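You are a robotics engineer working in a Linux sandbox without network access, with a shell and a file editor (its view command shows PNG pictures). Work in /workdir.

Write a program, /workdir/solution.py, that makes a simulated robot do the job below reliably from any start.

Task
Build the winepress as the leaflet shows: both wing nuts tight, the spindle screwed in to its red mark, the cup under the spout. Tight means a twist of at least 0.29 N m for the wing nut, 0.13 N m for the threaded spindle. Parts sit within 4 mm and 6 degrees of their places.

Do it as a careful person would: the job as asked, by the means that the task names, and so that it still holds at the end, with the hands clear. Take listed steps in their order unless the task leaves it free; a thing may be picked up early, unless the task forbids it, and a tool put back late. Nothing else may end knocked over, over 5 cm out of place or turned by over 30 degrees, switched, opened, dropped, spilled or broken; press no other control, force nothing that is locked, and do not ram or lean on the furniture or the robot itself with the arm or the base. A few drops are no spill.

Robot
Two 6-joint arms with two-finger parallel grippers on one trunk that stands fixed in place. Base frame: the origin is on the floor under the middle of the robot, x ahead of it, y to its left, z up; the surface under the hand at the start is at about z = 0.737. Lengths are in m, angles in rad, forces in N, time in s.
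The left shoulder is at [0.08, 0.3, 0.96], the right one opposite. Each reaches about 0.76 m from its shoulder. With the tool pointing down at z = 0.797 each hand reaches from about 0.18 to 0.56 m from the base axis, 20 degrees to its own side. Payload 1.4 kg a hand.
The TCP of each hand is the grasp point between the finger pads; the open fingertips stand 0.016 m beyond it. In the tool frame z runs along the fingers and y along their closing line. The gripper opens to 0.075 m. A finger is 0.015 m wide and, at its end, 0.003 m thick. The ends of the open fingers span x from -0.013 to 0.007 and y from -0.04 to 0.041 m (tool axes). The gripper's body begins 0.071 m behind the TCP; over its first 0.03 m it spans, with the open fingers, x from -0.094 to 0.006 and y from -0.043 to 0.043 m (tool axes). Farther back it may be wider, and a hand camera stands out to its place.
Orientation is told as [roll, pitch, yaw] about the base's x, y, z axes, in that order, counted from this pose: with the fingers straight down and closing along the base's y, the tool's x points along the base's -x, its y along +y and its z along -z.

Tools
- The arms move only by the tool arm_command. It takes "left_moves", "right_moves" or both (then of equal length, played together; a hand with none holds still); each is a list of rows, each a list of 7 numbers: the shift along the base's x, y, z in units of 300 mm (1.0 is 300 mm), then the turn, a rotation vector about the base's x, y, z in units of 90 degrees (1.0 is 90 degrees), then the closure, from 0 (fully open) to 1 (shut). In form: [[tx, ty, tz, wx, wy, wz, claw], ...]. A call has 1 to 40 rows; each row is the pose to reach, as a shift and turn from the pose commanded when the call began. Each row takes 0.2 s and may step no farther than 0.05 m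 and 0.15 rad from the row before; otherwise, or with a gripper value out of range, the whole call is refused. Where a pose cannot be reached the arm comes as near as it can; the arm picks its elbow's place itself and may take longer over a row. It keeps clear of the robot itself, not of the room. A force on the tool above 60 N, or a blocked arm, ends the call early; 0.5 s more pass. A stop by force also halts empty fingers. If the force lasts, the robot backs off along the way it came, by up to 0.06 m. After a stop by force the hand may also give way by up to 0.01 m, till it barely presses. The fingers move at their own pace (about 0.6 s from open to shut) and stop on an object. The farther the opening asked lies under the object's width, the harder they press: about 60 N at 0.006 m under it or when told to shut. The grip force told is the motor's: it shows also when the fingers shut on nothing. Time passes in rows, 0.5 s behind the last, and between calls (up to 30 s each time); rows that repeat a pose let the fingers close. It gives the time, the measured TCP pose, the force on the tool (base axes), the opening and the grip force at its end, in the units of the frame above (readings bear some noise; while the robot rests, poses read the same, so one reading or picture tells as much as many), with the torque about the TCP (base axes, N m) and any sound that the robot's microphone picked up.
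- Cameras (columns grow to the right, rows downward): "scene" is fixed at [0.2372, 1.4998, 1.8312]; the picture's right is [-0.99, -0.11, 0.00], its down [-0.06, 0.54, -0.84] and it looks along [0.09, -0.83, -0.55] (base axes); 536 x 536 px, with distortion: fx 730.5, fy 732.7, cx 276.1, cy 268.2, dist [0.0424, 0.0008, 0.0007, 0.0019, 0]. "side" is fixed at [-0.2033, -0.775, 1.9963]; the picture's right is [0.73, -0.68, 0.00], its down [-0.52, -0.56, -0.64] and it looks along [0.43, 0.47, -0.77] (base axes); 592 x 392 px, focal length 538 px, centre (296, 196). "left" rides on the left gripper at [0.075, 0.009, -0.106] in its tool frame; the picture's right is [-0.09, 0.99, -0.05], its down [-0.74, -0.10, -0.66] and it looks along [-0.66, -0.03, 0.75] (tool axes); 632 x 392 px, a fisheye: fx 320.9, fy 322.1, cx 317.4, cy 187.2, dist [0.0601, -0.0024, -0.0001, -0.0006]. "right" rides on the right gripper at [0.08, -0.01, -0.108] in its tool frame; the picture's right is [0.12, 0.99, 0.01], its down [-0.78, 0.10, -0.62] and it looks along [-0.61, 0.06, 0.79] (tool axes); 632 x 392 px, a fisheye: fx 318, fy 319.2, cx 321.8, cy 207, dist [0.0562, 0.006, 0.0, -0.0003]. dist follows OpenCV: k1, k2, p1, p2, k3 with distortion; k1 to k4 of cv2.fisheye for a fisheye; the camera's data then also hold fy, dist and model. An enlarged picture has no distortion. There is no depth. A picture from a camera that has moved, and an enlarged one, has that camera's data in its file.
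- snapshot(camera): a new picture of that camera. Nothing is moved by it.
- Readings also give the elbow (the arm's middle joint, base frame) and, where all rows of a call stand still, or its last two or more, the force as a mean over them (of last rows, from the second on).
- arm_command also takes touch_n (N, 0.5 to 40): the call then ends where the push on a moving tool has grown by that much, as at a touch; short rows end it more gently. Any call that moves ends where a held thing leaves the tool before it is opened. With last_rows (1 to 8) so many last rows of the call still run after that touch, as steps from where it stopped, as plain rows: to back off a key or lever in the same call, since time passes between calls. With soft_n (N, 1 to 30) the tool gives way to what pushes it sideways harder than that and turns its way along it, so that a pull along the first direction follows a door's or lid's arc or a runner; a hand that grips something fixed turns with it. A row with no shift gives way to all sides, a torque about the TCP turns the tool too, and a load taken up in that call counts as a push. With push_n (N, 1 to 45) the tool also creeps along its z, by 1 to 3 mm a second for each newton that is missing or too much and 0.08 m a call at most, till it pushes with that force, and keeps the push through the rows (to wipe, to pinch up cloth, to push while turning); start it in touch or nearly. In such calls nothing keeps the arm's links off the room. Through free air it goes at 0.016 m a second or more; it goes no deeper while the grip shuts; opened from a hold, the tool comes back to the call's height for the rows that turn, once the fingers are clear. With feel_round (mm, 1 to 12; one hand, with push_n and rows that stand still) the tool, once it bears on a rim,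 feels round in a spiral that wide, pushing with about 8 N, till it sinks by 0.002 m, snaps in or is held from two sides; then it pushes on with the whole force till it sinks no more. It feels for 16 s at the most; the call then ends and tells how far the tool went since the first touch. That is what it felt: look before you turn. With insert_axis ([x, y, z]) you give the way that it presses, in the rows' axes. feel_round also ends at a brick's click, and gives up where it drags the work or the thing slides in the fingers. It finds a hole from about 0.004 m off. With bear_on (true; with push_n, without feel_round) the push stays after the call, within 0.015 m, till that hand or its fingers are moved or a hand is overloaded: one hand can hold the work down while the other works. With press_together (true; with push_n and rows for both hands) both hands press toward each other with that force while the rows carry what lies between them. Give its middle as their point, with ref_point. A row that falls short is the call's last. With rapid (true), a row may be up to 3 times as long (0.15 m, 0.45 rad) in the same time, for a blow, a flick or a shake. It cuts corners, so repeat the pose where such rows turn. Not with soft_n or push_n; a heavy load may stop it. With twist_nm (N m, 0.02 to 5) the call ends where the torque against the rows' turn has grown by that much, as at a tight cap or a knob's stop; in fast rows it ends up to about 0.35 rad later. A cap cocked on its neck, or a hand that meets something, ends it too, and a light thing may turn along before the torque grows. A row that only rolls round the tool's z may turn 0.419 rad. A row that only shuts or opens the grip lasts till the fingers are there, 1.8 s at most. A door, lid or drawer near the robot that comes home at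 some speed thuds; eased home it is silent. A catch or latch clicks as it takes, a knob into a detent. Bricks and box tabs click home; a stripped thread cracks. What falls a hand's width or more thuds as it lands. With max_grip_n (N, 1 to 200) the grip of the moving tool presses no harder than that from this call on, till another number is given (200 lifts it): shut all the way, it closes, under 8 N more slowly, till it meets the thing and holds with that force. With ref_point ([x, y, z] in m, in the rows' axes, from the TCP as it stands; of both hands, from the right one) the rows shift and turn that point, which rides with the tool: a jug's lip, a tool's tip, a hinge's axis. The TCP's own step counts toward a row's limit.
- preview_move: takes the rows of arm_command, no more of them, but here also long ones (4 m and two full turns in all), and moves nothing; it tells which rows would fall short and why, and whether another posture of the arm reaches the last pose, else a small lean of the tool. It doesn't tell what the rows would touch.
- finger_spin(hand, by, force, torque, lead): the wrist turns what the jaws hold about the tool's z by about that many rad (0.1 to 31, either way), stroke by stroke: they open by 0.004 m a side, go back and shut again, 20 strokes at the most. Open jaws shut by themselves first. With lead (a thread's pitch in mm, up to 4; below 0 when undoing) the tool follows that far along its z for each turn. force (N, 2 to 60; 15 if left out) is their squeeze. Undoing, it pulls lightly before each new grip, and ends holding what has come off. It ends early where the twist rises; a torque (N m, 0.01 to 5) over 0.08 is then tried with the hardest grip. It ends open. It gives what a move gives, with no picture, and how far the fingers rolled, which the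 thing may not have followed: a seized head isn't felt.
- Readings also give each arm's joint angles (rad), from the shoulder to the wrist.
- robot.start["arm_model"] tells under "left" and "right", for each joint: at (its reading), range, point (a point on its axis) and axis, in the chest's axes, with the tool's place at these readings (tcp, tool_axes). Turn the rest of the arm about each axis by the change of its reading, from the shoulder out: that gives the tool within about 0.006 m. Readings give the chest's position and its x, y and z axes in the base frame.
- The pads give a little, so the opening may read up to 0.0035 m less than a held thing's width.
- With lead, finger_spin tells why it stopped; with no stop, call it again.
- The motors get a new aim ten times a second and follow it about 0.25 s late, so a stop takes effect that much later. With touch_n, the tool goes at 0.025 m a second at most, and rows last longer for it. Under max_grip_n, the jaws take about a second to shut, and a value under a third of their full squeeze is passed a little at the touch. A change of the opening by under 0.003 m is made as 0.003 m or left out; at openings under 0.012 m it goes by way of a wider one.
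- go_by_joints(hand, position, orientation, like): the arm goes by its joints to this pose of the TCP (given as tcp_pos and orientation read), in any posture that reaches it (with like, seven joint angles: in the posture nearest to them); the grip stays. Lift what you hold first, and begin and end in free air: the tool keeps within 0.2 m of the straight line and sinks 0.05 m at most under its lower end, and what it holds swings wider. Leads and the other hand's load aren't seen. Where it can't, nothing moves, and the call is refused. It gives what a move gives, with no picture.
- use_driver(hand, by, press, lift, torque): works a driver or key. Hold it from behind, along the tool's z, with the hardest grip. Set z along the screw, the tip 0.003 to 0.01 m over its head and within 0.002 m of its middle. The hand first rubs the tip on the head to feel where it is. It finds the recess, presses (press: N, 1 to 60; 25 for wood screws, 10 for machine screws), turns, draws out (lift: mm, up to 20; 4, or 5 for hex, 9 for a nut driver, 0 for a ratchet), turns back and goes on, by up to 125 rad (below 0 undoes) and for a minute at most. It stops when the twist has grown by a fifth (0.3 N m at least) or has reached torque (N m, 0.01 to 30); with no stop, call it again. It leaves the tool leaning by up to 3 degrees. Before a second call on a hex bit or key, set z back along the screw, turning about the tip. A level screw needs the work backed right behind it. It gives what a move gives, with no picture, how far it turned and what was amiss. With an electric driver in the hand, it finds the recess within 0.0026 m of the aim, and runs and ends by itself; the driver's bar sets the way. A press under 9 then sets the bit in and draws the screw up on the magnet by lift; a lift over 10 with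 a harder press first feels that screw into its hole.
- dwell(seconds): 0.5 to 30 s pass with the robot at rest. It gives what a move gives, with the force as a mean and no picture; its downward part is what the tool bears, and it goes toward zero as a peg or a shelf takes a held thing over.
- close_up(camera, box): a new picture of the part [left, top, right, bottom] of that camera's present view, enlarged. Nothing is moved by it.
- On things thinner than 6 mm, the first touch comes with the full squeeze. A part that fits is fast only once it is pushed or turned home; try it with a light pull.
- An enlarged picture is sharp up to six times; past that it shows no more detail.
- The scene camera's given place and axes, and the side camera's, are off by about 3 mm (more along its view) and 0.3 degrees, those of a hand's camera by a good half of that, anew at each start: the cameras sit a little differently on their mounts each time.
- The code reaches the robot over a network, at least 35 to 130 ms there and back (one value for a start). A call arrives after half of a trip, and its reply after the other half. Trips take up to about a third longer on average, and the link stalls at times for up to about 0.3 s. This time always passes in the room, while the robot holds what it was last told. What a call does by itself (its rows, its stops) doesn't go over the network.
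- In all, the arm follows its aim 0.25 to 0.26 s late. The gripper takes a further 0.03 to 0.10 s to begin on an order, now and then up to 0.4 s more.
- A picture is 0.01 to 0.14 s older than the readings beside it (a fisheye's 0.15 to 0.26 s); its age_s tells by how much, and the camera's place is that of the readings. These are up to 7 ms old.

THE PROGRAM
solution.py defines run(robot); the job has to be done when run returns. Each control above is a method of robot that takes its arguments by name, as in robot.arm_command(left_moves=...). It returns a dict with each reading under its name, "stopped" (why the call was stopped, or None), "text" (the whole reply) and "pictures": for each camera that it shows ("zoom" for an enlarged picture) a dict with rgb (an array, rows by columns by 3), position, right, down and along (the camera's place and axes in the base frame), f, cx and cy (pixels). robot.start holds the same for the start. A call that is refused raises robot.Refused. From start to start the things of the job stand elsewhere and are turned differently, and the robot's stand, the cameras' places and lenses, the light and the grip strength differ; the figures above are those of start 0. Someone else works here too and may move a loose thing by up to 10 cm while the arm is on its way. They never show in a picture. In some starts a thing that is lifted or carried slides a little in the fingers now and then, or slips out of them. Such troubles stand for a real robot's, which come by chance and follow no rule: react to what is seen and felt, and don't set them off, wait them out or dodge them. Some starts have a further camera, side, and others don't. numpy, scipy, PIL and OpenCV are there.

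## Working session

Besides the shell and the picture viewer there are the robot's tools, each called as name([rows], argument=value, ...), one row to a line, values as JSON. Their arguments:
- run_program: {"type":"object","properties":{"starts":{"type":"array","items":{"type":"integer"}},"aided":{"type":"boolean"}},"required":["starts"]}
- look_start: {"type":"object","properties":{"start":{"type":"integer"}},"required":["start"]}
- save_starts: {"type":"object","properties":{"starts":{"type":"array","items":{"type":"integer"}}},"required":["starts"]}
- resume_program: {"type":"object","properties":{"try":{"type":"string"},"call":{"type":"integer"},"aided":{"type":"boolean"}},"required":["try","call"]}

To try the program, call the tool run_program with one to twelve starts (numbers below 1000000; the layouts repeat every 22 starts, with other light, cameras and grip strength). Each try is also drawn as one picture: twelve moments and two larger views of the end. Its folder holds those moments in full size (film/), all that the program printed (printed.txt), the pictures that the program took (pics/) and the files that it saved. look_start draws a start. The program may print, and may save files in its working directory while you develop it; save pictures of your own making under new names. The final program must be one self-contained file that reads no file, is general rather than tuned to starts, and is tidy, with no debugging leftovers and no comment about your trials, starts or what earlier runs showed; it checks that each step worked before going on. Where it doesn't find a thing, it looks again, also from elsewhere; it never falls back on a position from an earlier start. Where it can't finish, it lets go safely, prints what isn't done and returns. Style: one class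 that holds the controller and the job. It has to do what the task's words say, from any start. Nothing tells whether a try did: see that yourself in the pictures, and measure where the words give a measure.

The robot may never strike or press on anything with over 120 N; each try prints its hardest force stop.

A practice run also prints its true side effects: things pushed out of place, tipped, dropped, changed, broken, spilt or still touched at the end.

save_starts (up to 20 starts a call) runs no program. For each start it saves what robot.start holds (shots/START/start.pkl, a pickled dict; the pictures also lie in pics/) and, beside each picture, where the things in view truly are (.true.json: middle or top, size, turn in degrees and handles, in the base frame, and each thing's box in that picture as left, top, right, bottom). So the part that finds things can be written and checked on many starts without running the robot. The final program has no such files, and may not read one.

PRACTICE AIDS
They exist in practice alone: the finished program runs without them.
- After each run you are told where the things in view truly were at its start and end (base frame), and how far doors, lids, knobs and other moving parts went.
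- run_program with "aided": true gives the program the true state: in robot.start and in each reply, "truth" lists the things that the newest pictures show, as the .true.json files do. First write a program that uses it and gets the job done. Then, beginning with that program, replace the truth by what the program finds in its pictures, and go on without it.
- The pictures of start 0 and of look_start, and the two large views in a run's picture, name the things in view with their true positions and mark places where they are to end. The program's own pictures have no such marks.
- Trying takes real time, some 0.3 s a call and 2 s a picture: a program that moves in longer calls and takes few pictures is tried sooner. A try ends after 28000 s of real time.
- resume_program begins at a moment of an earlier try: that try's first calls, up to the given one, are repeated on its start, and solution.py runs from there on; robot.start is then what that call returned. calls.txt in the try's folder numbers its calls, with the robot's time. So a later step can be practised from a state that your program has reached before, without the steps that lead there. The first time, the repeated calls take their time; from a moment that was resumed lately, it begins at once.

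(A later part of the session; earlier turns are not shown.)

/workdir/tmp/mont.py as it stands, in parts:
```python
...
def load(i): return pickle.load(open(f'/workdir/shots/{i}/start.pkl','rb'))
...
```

View /workdir/tmp/m1.png

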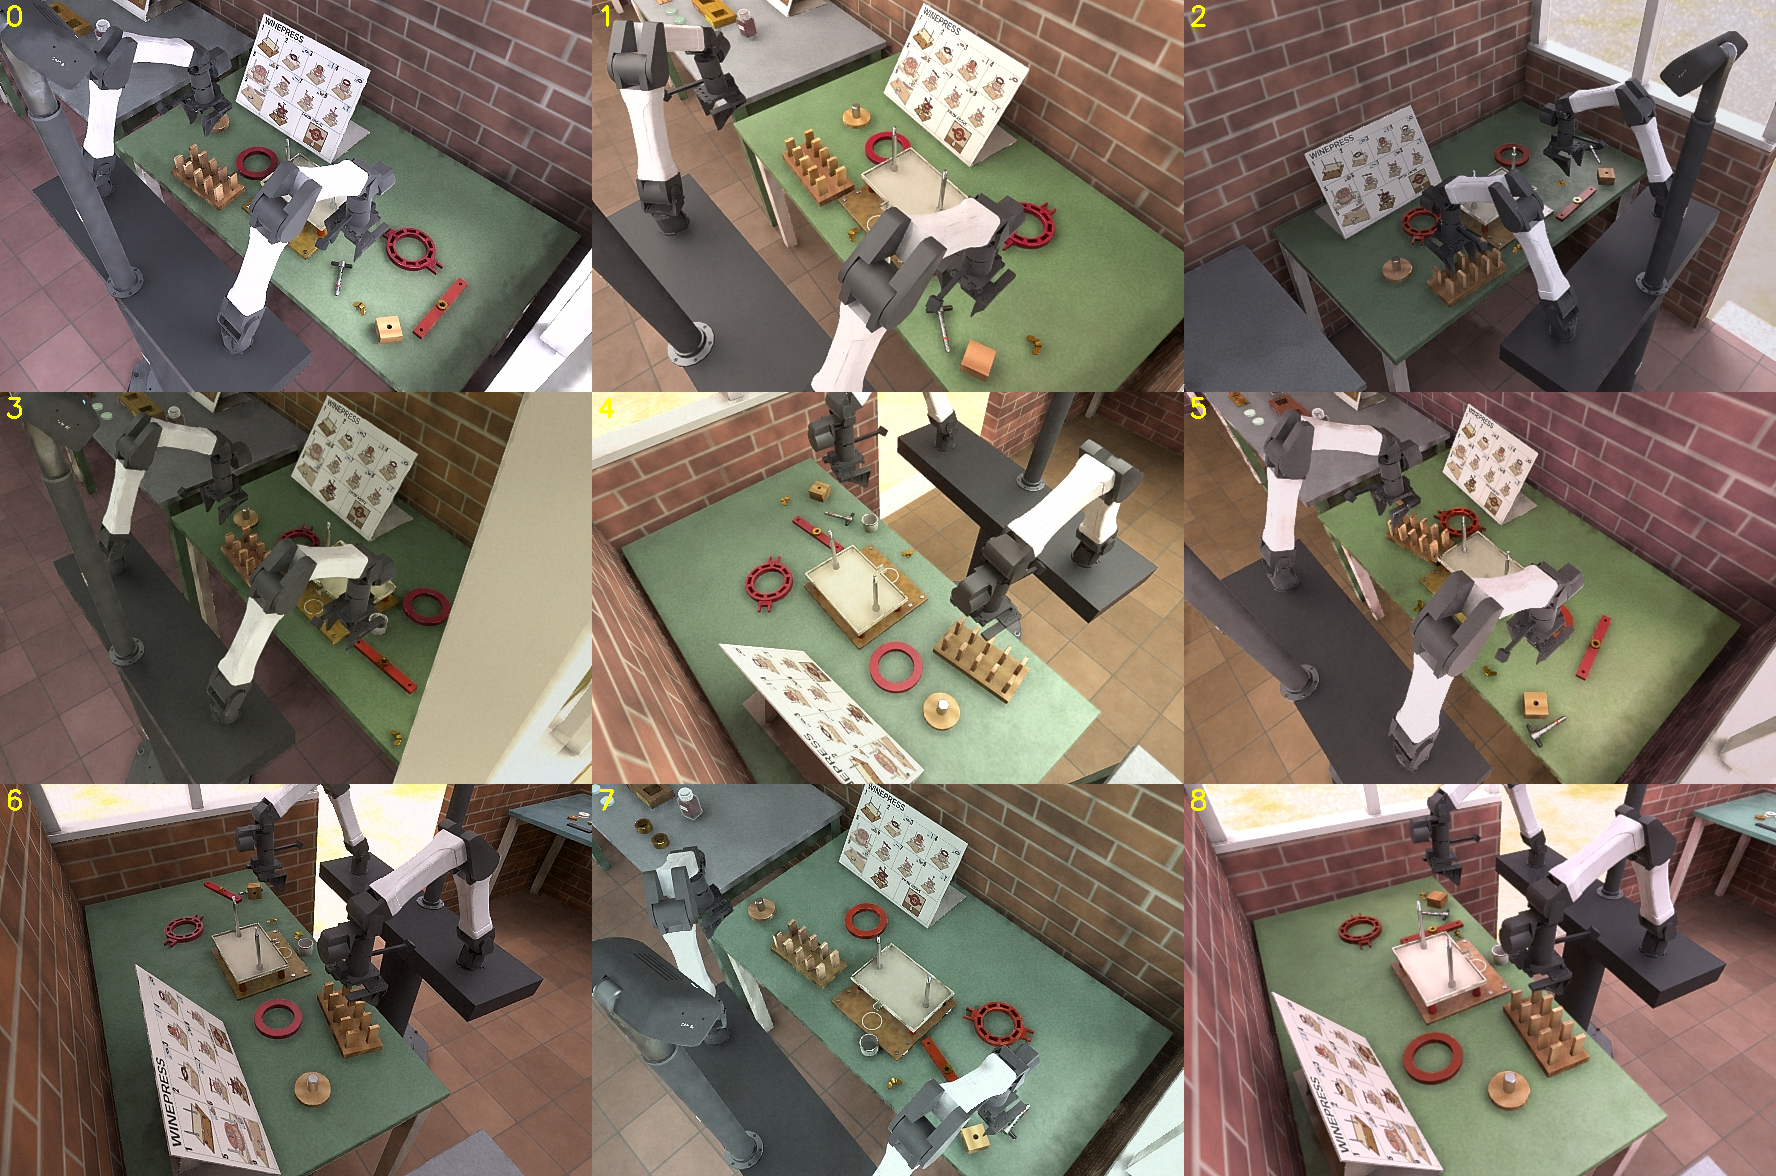

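```bash
cd /workdir && cat > solution.py <<'E'
import numpy as np, pickle, json
from PIL import Image
def run(robot):
    s=robot.start
    print(json.dumps(s.get('truth'),default=str))
    print([m for m in dir(robot) if not m.startswith('_')])
    boxes=[[285,0,445,170],[290,15,370,95],[350,45,440,125],[285,60,365,140],[335,90,415,170],[240,120,380,250],[180,120,270,210],[330,290,460,385]]
    for k,b in enumerate(boxes):
        r=robot.close_up(camera='side',box=b)
        p=r['pictures']['zoom']
        print({a:(v if a!='rgb' else v.shape) for a,v in p.items()})
        Image.fromarray(p['rgb']).save(f'z{k}.png')
    print(r['text'])
E
```

```text
(no output)
```

run_program(starts=[1], aided=true)

```text
start 1: the program ran to its end; ended at 2 s after 8 calls; force stops 0; side effects: none; picture: runs/002_start1/film.png
truly, at the start (base frame, m): slotted foot ring middle [0.761, -0.247, 0.752], turned -5.0 degrees; beech stave middle [0.448, 0.393, 0.788], turned 172.0 degrees; beech stave middle [0.441, 0.346, 0.788], turned 172.0 degrees; beech stave middle [0.435, 0.299, 0.788], turned 172.0 degrees; beech stave middle [0.429, 0.253, 0.788], turned 172.0 degrees; beech stave middle [0.422, 0.206, 0.788], turned 172.0 degrees; beech stave middle [0.51, 0.384, 0.788], turned 172.0 degrees; beech stave middle [0.504, 0.338, 0.788], turned -5.0 degrees; beech stave middle [0.497, 0.291, 0.788], turned 172.0 degrees; beech stave middle [0.491, 0.244, 0.788], turned 172.0 degrees; beech stave middle [0.484, 0.197, 0.788], turned -8.0 degrees; grooved top ring middle [0.688, 0.224, 0.751], turned 63.0 degrees; pressing plate middle [0.71, 0.402, 0.774], turned -60.0 degrees; cross beam middle [0.448, -0.161, 0.755], turned 165.0 degrees;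 juice cup middle [0.381, -0.076, 0.765], turned -20.0 degrees; wing nut middle [0.401, 0.048, 0.75], turned 28.0 degrees
truly, at the end (base frame, m): slotted foot ring middle [0.761, -0.247, 0.752], turned -5.0 degrees; beech stave middle [0.448, 0.393, 0.788], turned 172.0 degrees; beech stave middle [0.441, 0.346, 0.788], turned 172.0 degrees; beech stave middle [0.435, 0.299, 0.788], turned 172.0 degrees; beech stave middle [0.429, 0.253, 0.788], turned 172.0 degrees; beech stave middle [0.422, 0.206, 0.788], turned 172.0 degrees; beech stave middle [0.51, 0.384, 0.788], turned 172.0 degrees; beech stave middle [0.504, 0.338, 0.788], turned -5.0 degrees; beech stave middle [0.497, 0.291, 0.788], turned 172.0 degrees; beech stave middle [0.491, 0.244, 0.788], turned 172.0 degrees; beech stave middle [0.484, 0.197, 0.788], turned -8.0 degrees; grooved top ring middle [0.688, 0.224, 0.751], turned 63.0 degrees; pressing plate middle [0.71, 0.402, 0.774], turned -60.0 degrees; cross beam middle [0.448, -0.161, 0.755], turned 165.0 degrees; juice cup middle [0.381, -0.076, 0.765], turned -20.0 degrees; wing nut middle [0.401, 0.048, 0.75], turned 28.0 degrees
, 0.025], "yaw": 165.0, "tilt": 0, "foot_top_z": [0.743, 0.768]}, {"name": "juice cup", "centre": [0.381, -0.076, 0.765], "size": [0.055, 0.055, 0.044], "yaw": -20.0, "tilt": 0, "foot_top_z": [0.743, 0.787]}, {"name": "wing nut", "centre": [0.401, 0.048, 0.75], "size": [0.044, 0.019, 0.024], "yaw": 28.0, "tilt": 116, "foot_top_z": [0.736, 0.763]}]
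['Refused', 'start']
{'position': array([ 0.0173, -0.5012,  1.701 ]), 'right': array([ 0.7331, -0.6802,  0.    ]), 'down': array([-0.5209, -0.5614, -0.643 ]), 'along': array([ 0.4373,  0.4714, -0.7659]), 'f': 1002.5, 'cx': 136.9, 'cy': 452.0, 'age_s': 0.066, 'rgb': (392, 592, 3)}
{'position': array([ 0.0173, -0.5012,  1.701 ]), 'right': array([ 0.7331, -0.6802,  0.    ]), 'down': array([-0.5209, -0.5614, -0.643 ]), 'along': array([ 0.4373,  0.4714, -0.7659]), 'f': 2130.4, 'cx': 129.4, 'cy': 886.9, 'age_s': 0.067, 'rgb': (392, 592, 3)}
{'position': array([ 0.0173, -0.5012,  1.701 ]), 'right': array([ 0.7331, -0.6802,  0.    ]), 'down': array([-0.5209, -0.5614, -0.643 ]), 'along': array([ 0.4373,  0.4714, -0.7659]), 'f': 2130.4, 'cx': -189.1, 'cy': 739.9, 'age_s': 0.087, 'rgb': (392, 592, 3)}
{'position': array([ 0.0173, -0.5012,  1.701 ]), 'right': array([ 0.7331, -0.6802,  0.    ]), 'down': array([-0.5209, -0.5614, -0.643 ]), 'along': array([ 0.4373,  0.4714, -0.7659]), 'f': 2130.4, 'cx': 153.9, 'cy': 666.4, 'age_s': 0.087, 'rgb': (392, 592, 3)}
{'position': array([ 0.0173, -0.5012,  1.701 ]), 'right': array([ 0.7331, -0.6802,  0.    ]), 'down': array([-0.5209, -0.5614, -0.643 ]), 'along': array([ 0.4373,  0.4714, -0.7659]), 'f': 2130.4, 'cx': -91.1, 'cy': 519.4, 'age_s': 0.088, 'rgb': (392, 592, 3)}
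{'position': array([ 0.0173, -0.5012,  1.701 ]), 'right': array([ 0.7331, -0.6802,  0.    ]), 'down': array([-0.5209, -0.5614, -0.643 ]), 'along': array([ 0.4373,  0.4714, -0.7659]), 'f': 1311.0, 'cx': 253.8, 'cy': 229.2, 'age_s': 0.098, 'rgb': (392, 592, 3)}
{'position': array([ 0.0173, -0.5012,  1.701 ]), 'right': array([ 0.7331, -0.6802,  0.    ]), 'down': array([-0.5209, -0.5614, -0.643 ]), 'along': array([ 0.4373,  0.4714, -0.7659]), 'f': 1893.7, 'cx': 605.2, 'cy': 331.0, 'age_s': 0.118, 'rgb': (392, 592, 3)}
{'position': array([ 0.0173, -0.5012,  1.701 ]), 'right': array([ 0.7331, -0.6802,  0.    ]), 'down': array([-0.5209, -0.5614, -0.643 ]), 'along': array([ 0.4373,  0.4714, -0.7659]), 'f': 1794.0, 'cx': -112.5, 'cy': -387.9, 'age_s': 0.072, 'rgb': (392, 592, 3)}
4.13 times; it has an f, cx and cy of its own
```

```bash
cd /workdir && ls -R runs | head -60; cat > tmp/tile.py <<'E'
import sys, numpy as np
from PIL import Image
out=sys.argv[1]; nc=int(sys.argv[2]); sc=float(sys.argv[3])
ims=[Image.open(f).convert('RGB') for f in sys.argv[4:]]
ims=[np.array(i.resize((int(i.width*sc),int(i.height*sc)),Image.LANCZOS)) for i in ims]
H=max(i.shape[0] for i in ims); W=max(i.shape[1] for i in ims)
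nr=(len(ims)+nc-1)//nc
o=np.zeros((H*nr,W*nc,3),np.uint8)
for k,im in enumerate(ims): o[(k//nc)*H:(k//nc)*H+im.shape[0],(k%nc)*W:(k%nc)*W+im.shape[1]]=im
Image.fromarray(o).save(out)
E
python3 tmp/tile.py tmp/m1.png 3 1 runs/002_start1/z*.png
```

```text
runs:
002_start1

runs/002_start1:
calls.txt
film
film.png
pics
printed.txt
solution.py
z0.png
z1.png
z2.png
z3.png
z4.png
z5.png
z6.png
z7.png

runs/002_start1/film:
00_0s.png
01_0s.png
02_0s.png
03_0s.png
04_0s.png
05_0s.png
06_2s.png
07_2s.png
08_2s.png
09_2s.png
10_2s.png
11_2s.png

runs/002_start1/pics:
000_left.json
000_left.png
000_right.json
000_right.png
000_scene.json
000_scene.png
000_side.json
000_side.png
001_zoom.json
001_zoom.png
002_zoom.json
002_zoom.png
003_zoom.json
003_zoom.png
004_zoom.json
004_zoom.png
005_zoom.json
005_zoom.png
006_zoom.json
006_zoom.png
007_zoom.json
007_zoom.png
008_zoom.json
008_zoom.png
```

View /workdir/tmp/m1.png

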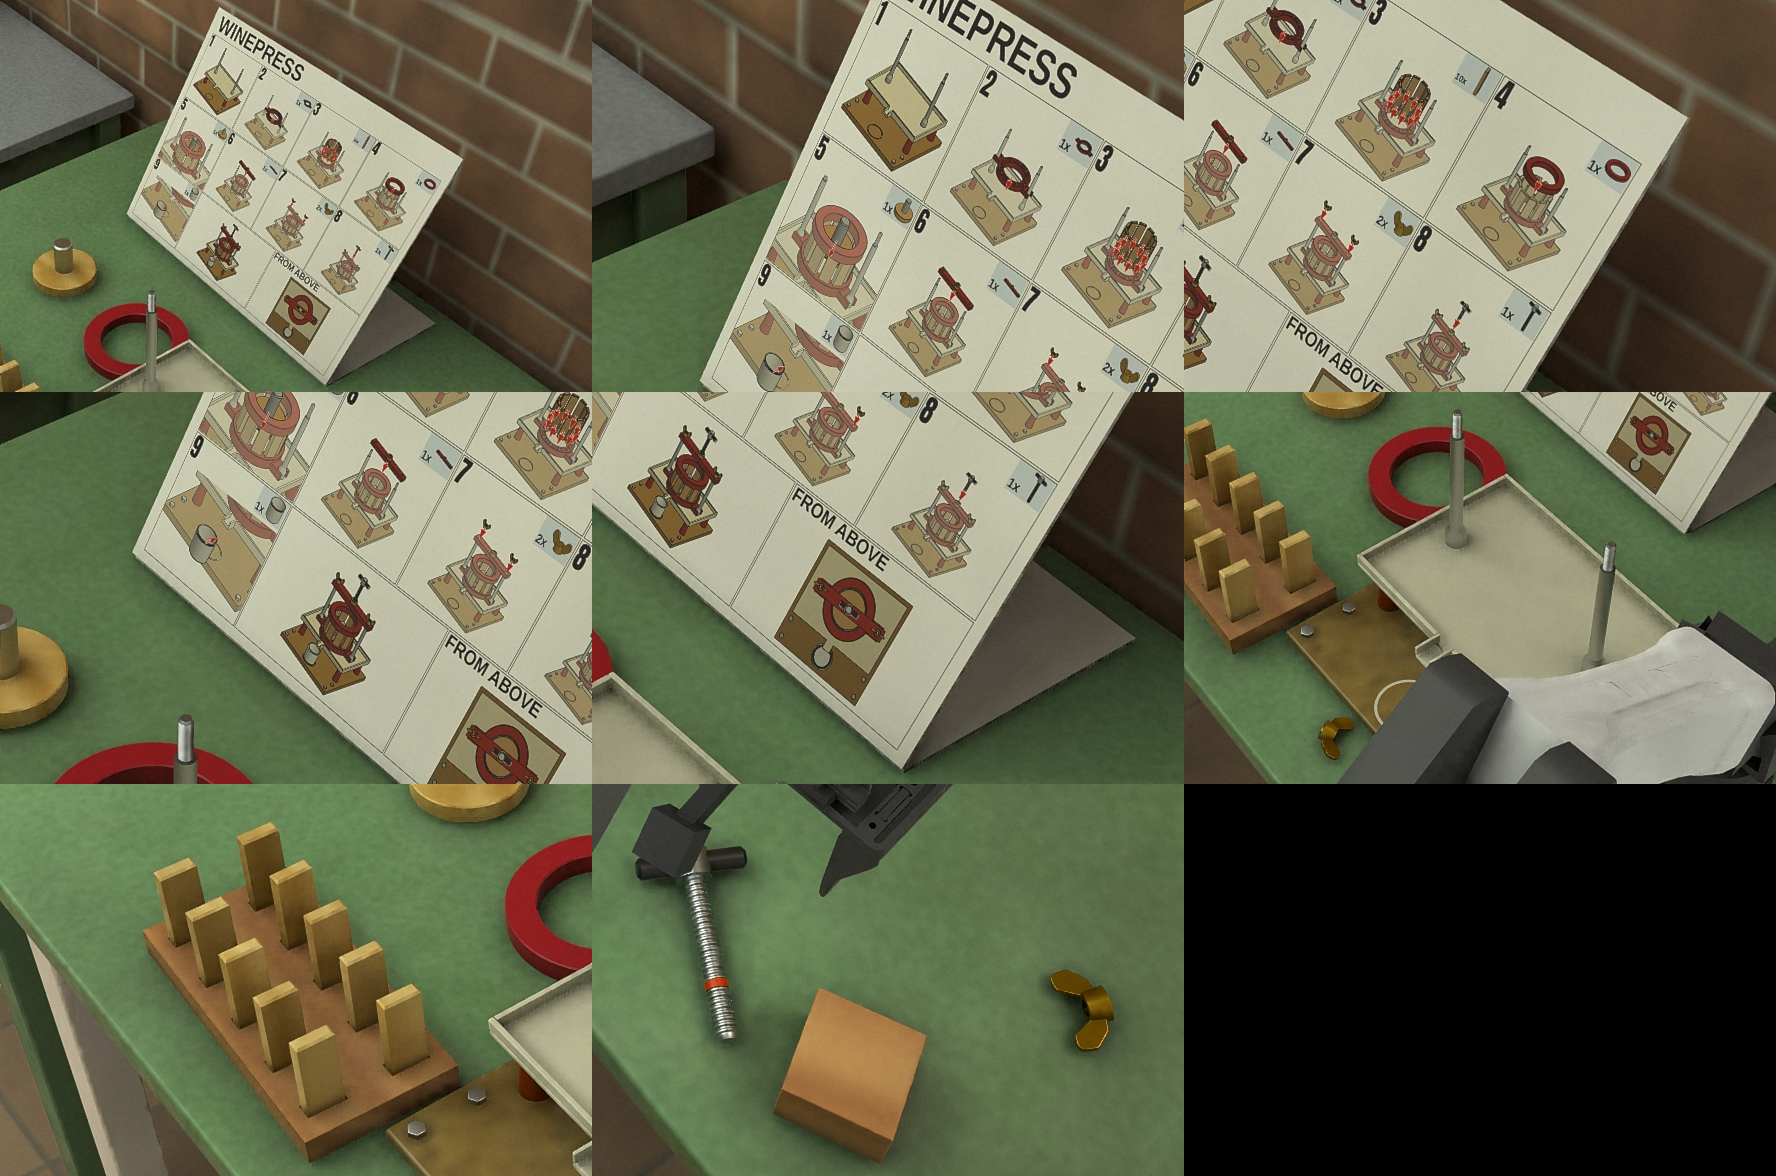

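View /workdir/runs/002_start1/film.png

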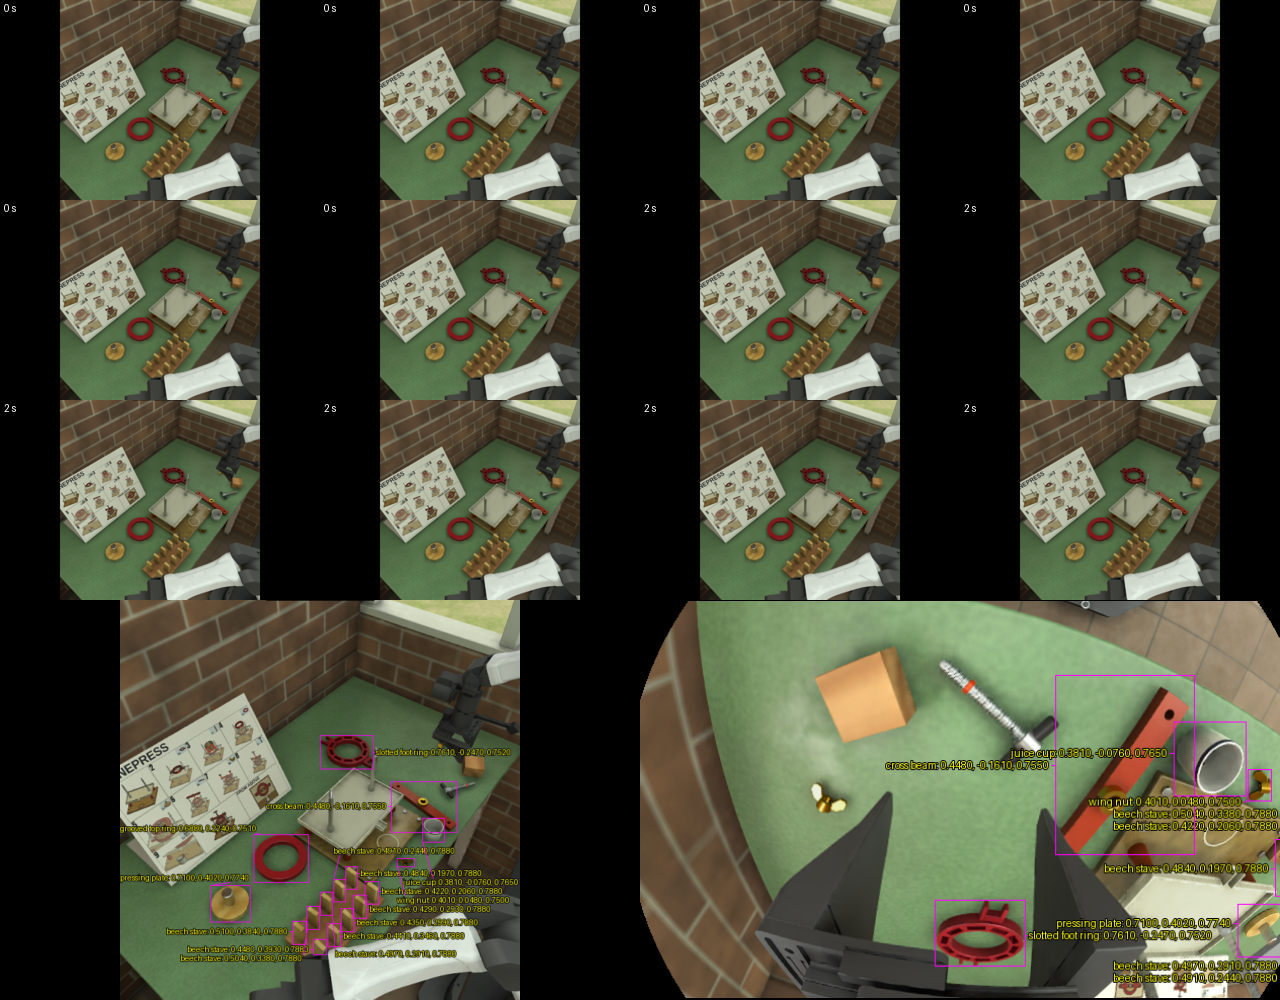

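save_starts(starts=[22,23,24,25,26,27,28,29,30,31,32,33,34,35,36,37,38,39,40,41])

```text
shots/22: start.pkl, pics/000_scene.true.json, pics/000_right.true.json, pics/000_left.true.json, pics/000_side.true.json
shots/23: start.pkl, pics/000_scene.true.json, pics/000_right.true.json, pics/000_left.true.json, pics/000_side.true.json
shots/24: start.pkl, pics/000_scene.true.json, pics/000_right.true.json, pics/000_left.true.json, pics/000_side.true.json
shots/25: start.pkl, pics/000_scene.true.json, pics/000_right.true.json, pics/000_left.true.json, pics/000_side.true.json
shots/26: start.pkl, pics/000_scene.true.json, pics/000_right.true.json, pics/000_left.true.json, pics/000_side.true.json
shots/27: start.pkl, pics/000_scene.true.json, pics/000_right.true.json, pics/000_left.true.json, pics/000_side.true.json
shots/28: start.pkl, pics/000_scene.true.json, pics/000_right.true.json, pics/000_left.true.json, pics/000_side.true.json
shots/29: start.pkl, pics/000_scene.true.json, pics/000_right.true.json, pics/000_left.true.json, pics/000_side.true.json
shots/30: start.pkl, pics/000_scene.true.json, pics/000_right.true.json, pics/000_left.true.json, pics/000_side.true.json
shots/31: start.pkl, pics/000_scene.true.json, pics/000_right.true.json, pics/000_left.true.json, pics/000_side.true.json
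shots/32: start.pkl, pics/000_scene.true.json, pics/000_right.true.json, pics/000_left.true.json, pics/000_side.true.json
shots/33: start.pkl, pics/000_scene.true.json, pics/000_right.true.json, pics/000_left.true.json, pics/000_side.true.json
shots/34: start.pkl, pics/000_scene.true.json, pics/000_right.true.json, pics/000_left.true.json, pics/000_side.true.json
shots/35: start.pkl, pics/000_scene.true.json, pics/000_right.true.json, pics/000_left.true.json, pics/000_side.true.json
shots/36: start.pkl, pics/000_scene.true.json, pics/000_right.true.json, pics/000_left.true.json, pics/000_side.true.json
shots/37: start.pkl, pics/000_scene.true.json, pics/000_right.true.json, pics/000_left.true.json, pics/000_side.true.json
shots/38: start.pkl, pics/000_scene.true.json, pics/000_right.true.json, pics/000_left.true.json, pics/000_side.true.json
shots/39: start.pkl, pics/000_scene.true.json, pics/000_right.true.json, pics/000_left.true.json, pics/000_side.true.json
shots/40: start.pkl, pics/000_scene.true.json, pics/000_right.true.json, pics/000_left.true.json, pics/000_side.true.json
shots/41: start.pkl, pics/000_scene.true.json, pics/000_right.true.json, pics/000_left.true.json, pics/000_side.true.json
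```

```bash
cd /workdir; python3 - <<'E'
import json,glob,pickle, numpy as np
for i in sorted(list(range(20))+list(range(22,42)),key=lambda i:(i%22,i)):
    s=pickle.load(open(f'/workdir/shots/{i}/start.pkl','rb'))
    seen={}
    for f in glob.glob(f'/workdir/shots/{i}/pics/*.true.json'):
        for t in json.load(open(f))['things']:
            seen[(t['name'],tuple(t['centre']))]=t
    st=[t for t in seen.values() if 'stave' in t['name']]
    c=np.array([t['centre'] for t in st]).mean(0)
    o=f"{i:2d} {'S' if 'side' in s['pictures'] else '-'} rack {c[0]:.2f},{c[1]:.2f},{st[0]['yaw']:.0f}"
    for t in seen.values():
        if 'stave' not in t['name']: o+=f" {t['name'].split()[-2 if 'ring' in t['name'] else -1]} {t['centre'][0]:.2f},{t['centre'][1]:.2f}"+(f",{t['yaw']:.0f}" if t['name'][0] in 'scw' else '')+(f" T{t['tilt']}" if t['tilt'] else '')+(f" L{t['size'][0]}" if 'beam' in t['name'] else '')
    print(o, np.round(s['left_tcp_pos'],2),np.round(s['right_tcp_pos'],2))
E
```

```text
 0 S rack 0.35,0.22,-175 foot 0.61,-0.37,-87 top 0.51,0.17 plate 0.53,0.41 beam 0.53,-0.54,-176 L0.211 cup 0.66,-0.10 nut 0.37,-0.40,-101 T115 [0.4  0.3  0.89] [ 0.4  -0.3   0.88]
22 S rack 0.35,0.22,-175 foot 0.61,-0.37,-87 top 0.51,0.17 plate 0.53,0.41 beam 0.53,-0.54,-176 L0.211 cup 0.66,-0.10 nut 0.37,-0.40,-101 T115 [0.4  0.3  0.89] [ 0.4  -0.3   0.88]
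 1 S rack 0.47,0.30,172 foot 0.76,-0.25,-5 top 0.69,0.22 plate 0.71,0.40 beam 0.45,-0.16,165 L0.226 cup 0.38,-0.08 nut 0.40,0.05,28 T116 [0.31 0.55 0.89] [ 0.4  -0.3   0.88]
23 S rack 0.47,0.30,172 foot 0.76,-0.25,-5 top 0.69,0.22 plate 0.71,0.40 beam 0.45,-0.16,165 L0.226 cup 0.38,-0.08 nut 0.40,0.05,28 T98 [0.31 0.55 0.89] [ 0.4  -0.3   0.88]
 2 S rack 0.44,0.24,170 foot 0.72,0.15,-56 top 0.73,-0.37 plate 0.63,0.36 beam 0.36,-0.29,-92 L0.226 cup 0.35,-0.03 nut 0.39,0.03,-119 T116 [0.4  0.3  0.88] [ 0.4  -0.3   0.88]
24 S rack 0.44,0.24,170 foot 0.72,0.15,-56 top 0.73,-0.37 plate 0.63,0.36 beam 0.36,-0.29,-92 L0.226 cup 0.35,-0.03 nut 0.39,0.03,-119 T98 [0.4  0.3  0.88] [ 0.4  -0.3   0.88]
 3 S rack 0.44,0.16,175 foot 0.62,0.14,35 top 0.76,-0.30 plate 0.55,0.35 beam 0.51,-0.38,94 L0.219 cup 0.58,-0.28 nut 0.38,-0.55,-117 T98 [0.4  0.3  0.89] [ 0.4  -0.3   0.88]
25 S rack 0.44,0.16,175 foot 0.62,0.14,35 top 0.76,-0.30 plate 0.55,0.35 beam 0.51,-0.38,94 L0.219 cup 0.58,-0.28 nut 0.38,-0.55,-117 T98 [0.4  0.3  0.89] [ 0.4  -0.3   0.88]
 4 S rack 0.44,0.34,-163 foot 0.79,-0.20,-124 top 0.63,0.23 plate 0.60,0.39 beam 0.58,-0.29,-75 L0.215 cup 0.42,-0.22 nut 0.60,-0.49,-138 T98 [0.4  0.3  0.88] [ 0.4  -0.3   0.88]
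26 S rack 0.44,0.34,-163 foot 0.79,-0.20,-124 top 0.63,0.23 plate 0.60,0.39 beam 0.58,-0.29,-75 L0.215 cup 0.42,-0.22 nut 0.59,-0.49,-138 T116 [0.4  0.3  0.88] [ 0.4  -0.3   0.88]
 5 S rack 0.49,0.28,-166 foot 0.65,0.25,109 top 0.58,-0.24 plate 0.58,0.48 beam 0.61,-0.39,18 L0.218 cup 0.33,-0.11 nut 0.33,0.06,-149 T116 [0.4  0.3  0.89] [ 0.4  -0.3   0.89]
27 S rack 0.49,0.28,-166 foot 0.65,0.25,109 top 0.58,-0.24 plate 0.58,0.48 beam 0.61,-0.39,18 L0.218 cup 0.33,-0.11 nut 0.33,0.06,-149 T98 [0.4  0.3  0.89] [ 0.4  -0.3   0.88]
 6 S rack 0.43,0.27,173 foot 0.75,-0.35,43 top 0.60,0.18 plate 0.61,0.42 beam 0.55,-0.55,115 L0.212 cup 0.40,-0.06 nut 0.44,-0.27,0 T115 [0.4  0.3  0.88] [ 0.4  -0.3   0.88]
28 S rack 0.43,0.27,173 foot 0.75,-0.35,43 top 0.60,0.18 plate 0.61,0.42 beam 0.55,-0.55,115 L0.212 cup 0.40,-0.06 nut 0.44,-0.27,0 T115 [0.4  0.3  0.89] [ 0.4  -0.3   0.88]
 7 S rack 0.42,0.41,-171 foot 0.70,-0.13,116 top 0.65,0.41 plate 0.42,0.66 beam 0.49,-0.14,80 L0.216 cup 0.37,0.05 nut 0.40,-0.24,-24 T98 [0.2  0.62 0.88] [ 0.4  -0.3   0.88]
29 S rack 0.42,0.41,-171 foot 0.70,-0.13,116 top 0.65,0.41 plate 0.42,0.66 beam 0.49,-0.14,80 L0.216 cup 0.37,0.05 nut 0.40,-0.24,-24 T98 [0.2  0.62 0.88] [ 0.4  -0.3   0.88]
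 8 S rack 0.43,0.34,177 foot 0.75,-0.34,86 top 0.72,0.28 plate 0.60,0.45 beam 0.53,-0.21,-176 L0.23 cup 0.39,0.02 nut 0.47,-0.47,-131 T116 [0.4  0.3  0.88] [ 0.4  -0.3   0.88]
30 S rack 0.43,0.34,177 foot 0.75,-0.34,86 top 0.72,0.28 plate 0.60,0.45 beam 0.53,-0.21,-176 L0.23 cup 0.39,0.02 nut 0.47,-0.47,-131 T116 [0.4  0.3  0.88] [ 0.4  -0.3   0.88]
 9 S rack 0.39,0.28,-165 foot 0.78,-0.18,-37 top 0.59,0.22 plate 0.56,0.50 beam 0.50,-0.30,-91 L0.226 cup 0.35,0.04 nut 0.38,-0.10,33 T116 [0.4  0.3  0.89] [ 0.4  -0.3   0.88]
31 S rack 0.39,0.28,-165 foot 0.78,-0.18,-37 top 0.59,0.22 plate 0.56,0.50 beam 0.50,-0.30,-91 L0.226 cup 0.35,0.04 nut 0.38,-0.10,33 T116 [0.4  0.3  0.89] [ 0.4  -0.3   0.88]
10 S rack 0.49,0.29,21 foot 0.76,0.20,0 top 0.73,-0.26 plate 0.73,0.39 beam 0.57,-0.26,-91 L0.214 cup 0.46,-0.17 nut 0.53,-0.46,28 T98 [0.4  0.3  0.88] [ 0.4  -0.3   0.88]
32 S rack 0.49,0.29,21 foot 0.76,0.20,0 top 0.73,-0.26 plate 0.73,0.39 beam 0.57,-0.26,-91 L0.214 cup 0.46,-0.17 nut 0.53,-0.46,28 T98 [0.4  0.3  0.89] [ 0.4  -0.3   0.88]
11 S rack 0.37,0.21,-174 foot 0.69,-0.27,14 top 0.59,0.19 plate 0.51,0.40 beam 0.61,-0.48,-166 L0.213 cup 0.32,-0.00 nut 0.35,-0.11,-83 T115 [0.4  0.3  0.89] [ 0.4  -0.3   0.88]
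33 S rack 0.37,0.21,-174 foot 0.69,-0.27,14 top 0.59,0.19 plate 0.51,0.40 beam 0.61,-0.48,-166 L0.213 cup 0.32,-0.00 nut 0.35,-0.11,-83 T98 [0.4  0.3  0.88] [ 0.4  -0.3   0.88]
12 S rack 0.29,0.29,-15 foot 0.53,0.19,144 top 0.66,-0.17 plate 0.48,0.38 beam 0.43,-0.28,-53 L0.211 cup 0.28,-0.17 nut 0.25,-0.39,88 T98 [0.4  0.3  0.88] [ 0.4  -0.3   0.88]
34 S rack 0.29,0.29,-15 foot 0.53,0.19,144 top 0.66,-0.17 plate 0.48,0.38 beam 0.43,-0.28,-53 L0.211 cup 0.28,-0.17 nut 0.25,-0.39,88 T116 [0.4  0.3  0.88] [ 0.4  -0.3   0.88]
13 S rack 0.37,0.20,-180 foot 0.66,-0.25,41 top 0.59,0.18 plate 0.55,0.36 beam 0.46,-0.33,-115 L0.209 cup 0.30,-0.01 nut 0.31,-0.23,-15 T98 [0.4  0.3  0.89] [ 0.4  -0.3   0.88]
35 S rack 0.37,0.20,-180 foot 0.66,-0.25,41 top 0.59,0.18 plate 0.55,0.36 beam 0.46,-0.33,-115 L0.209 cup 0.30,-0.01 nut 0.32,-0.23,-15 T98 [0.4  0.3  0.89] [ 0.4  -0.3   0.88]
14 S rack 0.44,0.23,-179 foot 0.74,-0.32,-99 top 0.66,0.09 plate 0.63,0.30 beam 0.38,-0.40,-11 L0.211 cup 0.43,-0.35 nut 0.29,-0.25,-134 T116 [0.4  0.3  0.89] [ 0.4  -0.3   0.88]
36 S rack 0.44,0.23,-179 foot 0.74,-0.32,-99 top 0.66,0.09 plate 0.63,0.30 beam 0.38,-0.40,-11 L0.211 cup 0.43,-0.35 nut 0.29,-0.25,-134 T116 [0.4  0.3  0.89] [ 0.4  -0.3   0.88]
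15 S rack 0.47,0.13,166 foot 0.58,-0.52,-175 top 0.64,0.04 plate 0.62,0.17 beam 0.72,-0.38,2 L0.227 cup 0.43,-0.42 nut 0.57,-0.34,29 T98 [0.4  0.3  0.89] [ 0.4  -0.3   0.88]
37 S rack 0.47,0.13,166 foot 0.58,-0.52,-175 top 0.64,0.04 plate 0.62,0.17 beam 0.72,-0.38,2 L0.227 cup 0.43,-0.42 nut 0.58,-0.34,29 T116 [0.4  0.3  0.88] [ 0.4  -0.3   0.88]
16 S rack 0.44,0.20,6 foot 0.66,-0.34,-30 top 0.62,0.13 plate 0.68,0.34 beam 0.48,-0.40,-87 L0.224 cup 0.34,-0.16 nut 0.36,-0.37,-34 T116 [0.4  0.3  0.88] [ 0.4  -0.3   0.88]
38 S rack 0.44,0.20,6 foot 0.66,-0.34,-30 top 0.62,0.13 plate 0.68,0.34 beam 0.48,-0.40,-87 L0.224 cup 0.34,-0.16 nut 0.36,-0.37,-34 T98 [0.4  0.3  0.88] [ 0.4  -0.3   0.88]
17 S rack 0.39,0.25,175 foot 0.64,-0.33,-149 top 0.61,0.17 plate 0.53,0.41 beam 0.49,-0.36,-97 L0.233 cup 0.72,-0.14 nut 0.45,-0.24,-5 T115 [0.4  0.3  0.88] [ 0.4  -0.3   0.88]
39 S rack 0.39,0.25,175 foot 0.64,-0.33,-149 top 0.61,0.17 plate 0.53,0.41 beam 0.49,-0.36,-97 L0.233 cup 0.72,-0.14 nut 0.45,-0.24,-5 T115 [0.4  0.3  0.88] [ 0.4  -0.3   0.88]
18 S rack 0.44,0.19,170 foot 0.59,0.15,-88 top 0.71,-0.21 plate 0.59,0.41 beam 0.57,-0.47,-172 L0.213 cup 0.54,-0.36 nut 0.33,-0.05,2 T116 [0.4  0.3  0.88] [ 0.4  -0.3   0.88]
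40 S rack 0.44,0.19,170 foot 0.59,0.15,-88 top 0.71,-0.21 plate 0.59,0.41 beam 0.57,-0.47,-172 L0.213 cup 0.54,-0.36 nut 0.33,-0.04,2 T98 [0.4  0.3  0.88] [ 0.4  -0.3   0.88]
19 S rack 0.33,0.29,179 foot 0.67,-0.33,-17 top 0.59,0.24 plate 0.50,0.43 beam 0.58,-0.18,-167 L0.205 cup 0.43,-0.35 nut 0.50,-0.49,150 T98 [0.4  0.3  0.89] [ 0.4  -0.3   0.88]
41 S rack 0.33,0.29,179 foot 0.67,-0.33,-17 top 0.59,0.24 plate 0.50,0.43 beam 0.58,-0.18,-167 L0.205 cup 0.43,-0.35 nut 0.50,-0.48,150 T116 [0.4  0.3  0.88] [ 0.4  -0.3   0.88]
```

```bash
mkdir -p /workdir/dev && cd /workdir/dev && cat > base.py <<'E'
import numpy as np, cv2, pickle, json, glob
from scipy.spatial.transform import Rotation as Rot
def load(i): return pickle.load(open(f'/workdir/shots/{i}/start.pkl','rb'))
def truth(i):
    seen={}
    for f in glob.glob(f'/workdir/shots/{i}/pics/*.true.json'):
        for t in json.load(open(f))['things']:
            seen[(t['name'],tuple(t['centre']))]=t
    return list(seen.values())
def proj(p,X):
    R=np.array([p['right'],p['down'],p['along']]); Y=(X-p['position'])@R.T
    x=Y[...,0]/Y[...,2]; y=Y[...,1]/Y[...,2]; m=p.get('model')
    if m=='fisheye':
        r=np.hypot(Y[...,0],Y[...,1])+1e-12; th=np.arctan2(r,Y[...,2]); k=p['dist']; t2=th*th
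        td=th*(1+t2*(k[0]+t2*(k[1]+t2*(k[2]+t2*k[3])))); x=Y[...,0]/r*td; y=Y[...,1]/r*td
    elif m=='radial':
        k1,k2,p1,p2,k3=p['dist']; r2=x*x+y*y; g=1+r2*(k1+r2*(k2+r2*k3))
        x,y=x*g+2*p1*x*y+p2*(r2+2*x*x),y*g+p1*(r2+2*y*y)+2*p2*x*y
    return np.stack([p['f']*x+p['cx'],p.get('fy',p['f'])*y+p['cy']],-1)
E
python3 - <<'E'
from base import *
from PIL import Image
tiles=[]
for i in range(20):
    s=load(i); z=[t for t in truth(i) if 'top ring' in t['name']][0]['foot_top_z'][0]
    xs=np.arange(0.95,0.15,-0.003); ys=np.arange(0.72,-0.72,-0.003)
    X=np.stack(list(np.meshgrid(xs,ys,indexing='ij'))+[np.full((len(xs),len(ys)),z+0.01)],-1)
    ims=[]
    for c in ('scene','side'):
        p=s['pictures'][c]; uv=proj(p,X).astype(np.float32)
        im=cv2.remap(p['rgb'],uv[...,0],uv[...,1],1).astype(float); ims.append(im*130/np.median(im[80:200,100:400,1]))
    sat=[cv2.blur((im.max(-1)-im.min(-1)),(15,15)) for im in ims]
    im=np.where((sat[0]/np.percentile(sat[0],70)>sat[1]/np.percentile(sat[1],70)*0.6)[...,None],ims[0],ims[1]).clip(0,255).astype(np.uint8).copy()
    for x in (0.4,0.6,0.8): cv2.line(im,(0,int((0.95-x)/0.003)),(480,int((0.95-x)/0.003)),(0,255,255),1)
    cv2.line(im,(240,0),(240,300),(0,255,255),1)
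    cv2.putText(im,str(i),(5,25),0,0.9,(255,255,0),2); tiles.append(im)
Image.fromarray(np.vstack([np.hstack(tiles[k:k+4]) for k in range(0,20,4)])).save('../tmp/m1.png')
E
```

```text
(no output)
```

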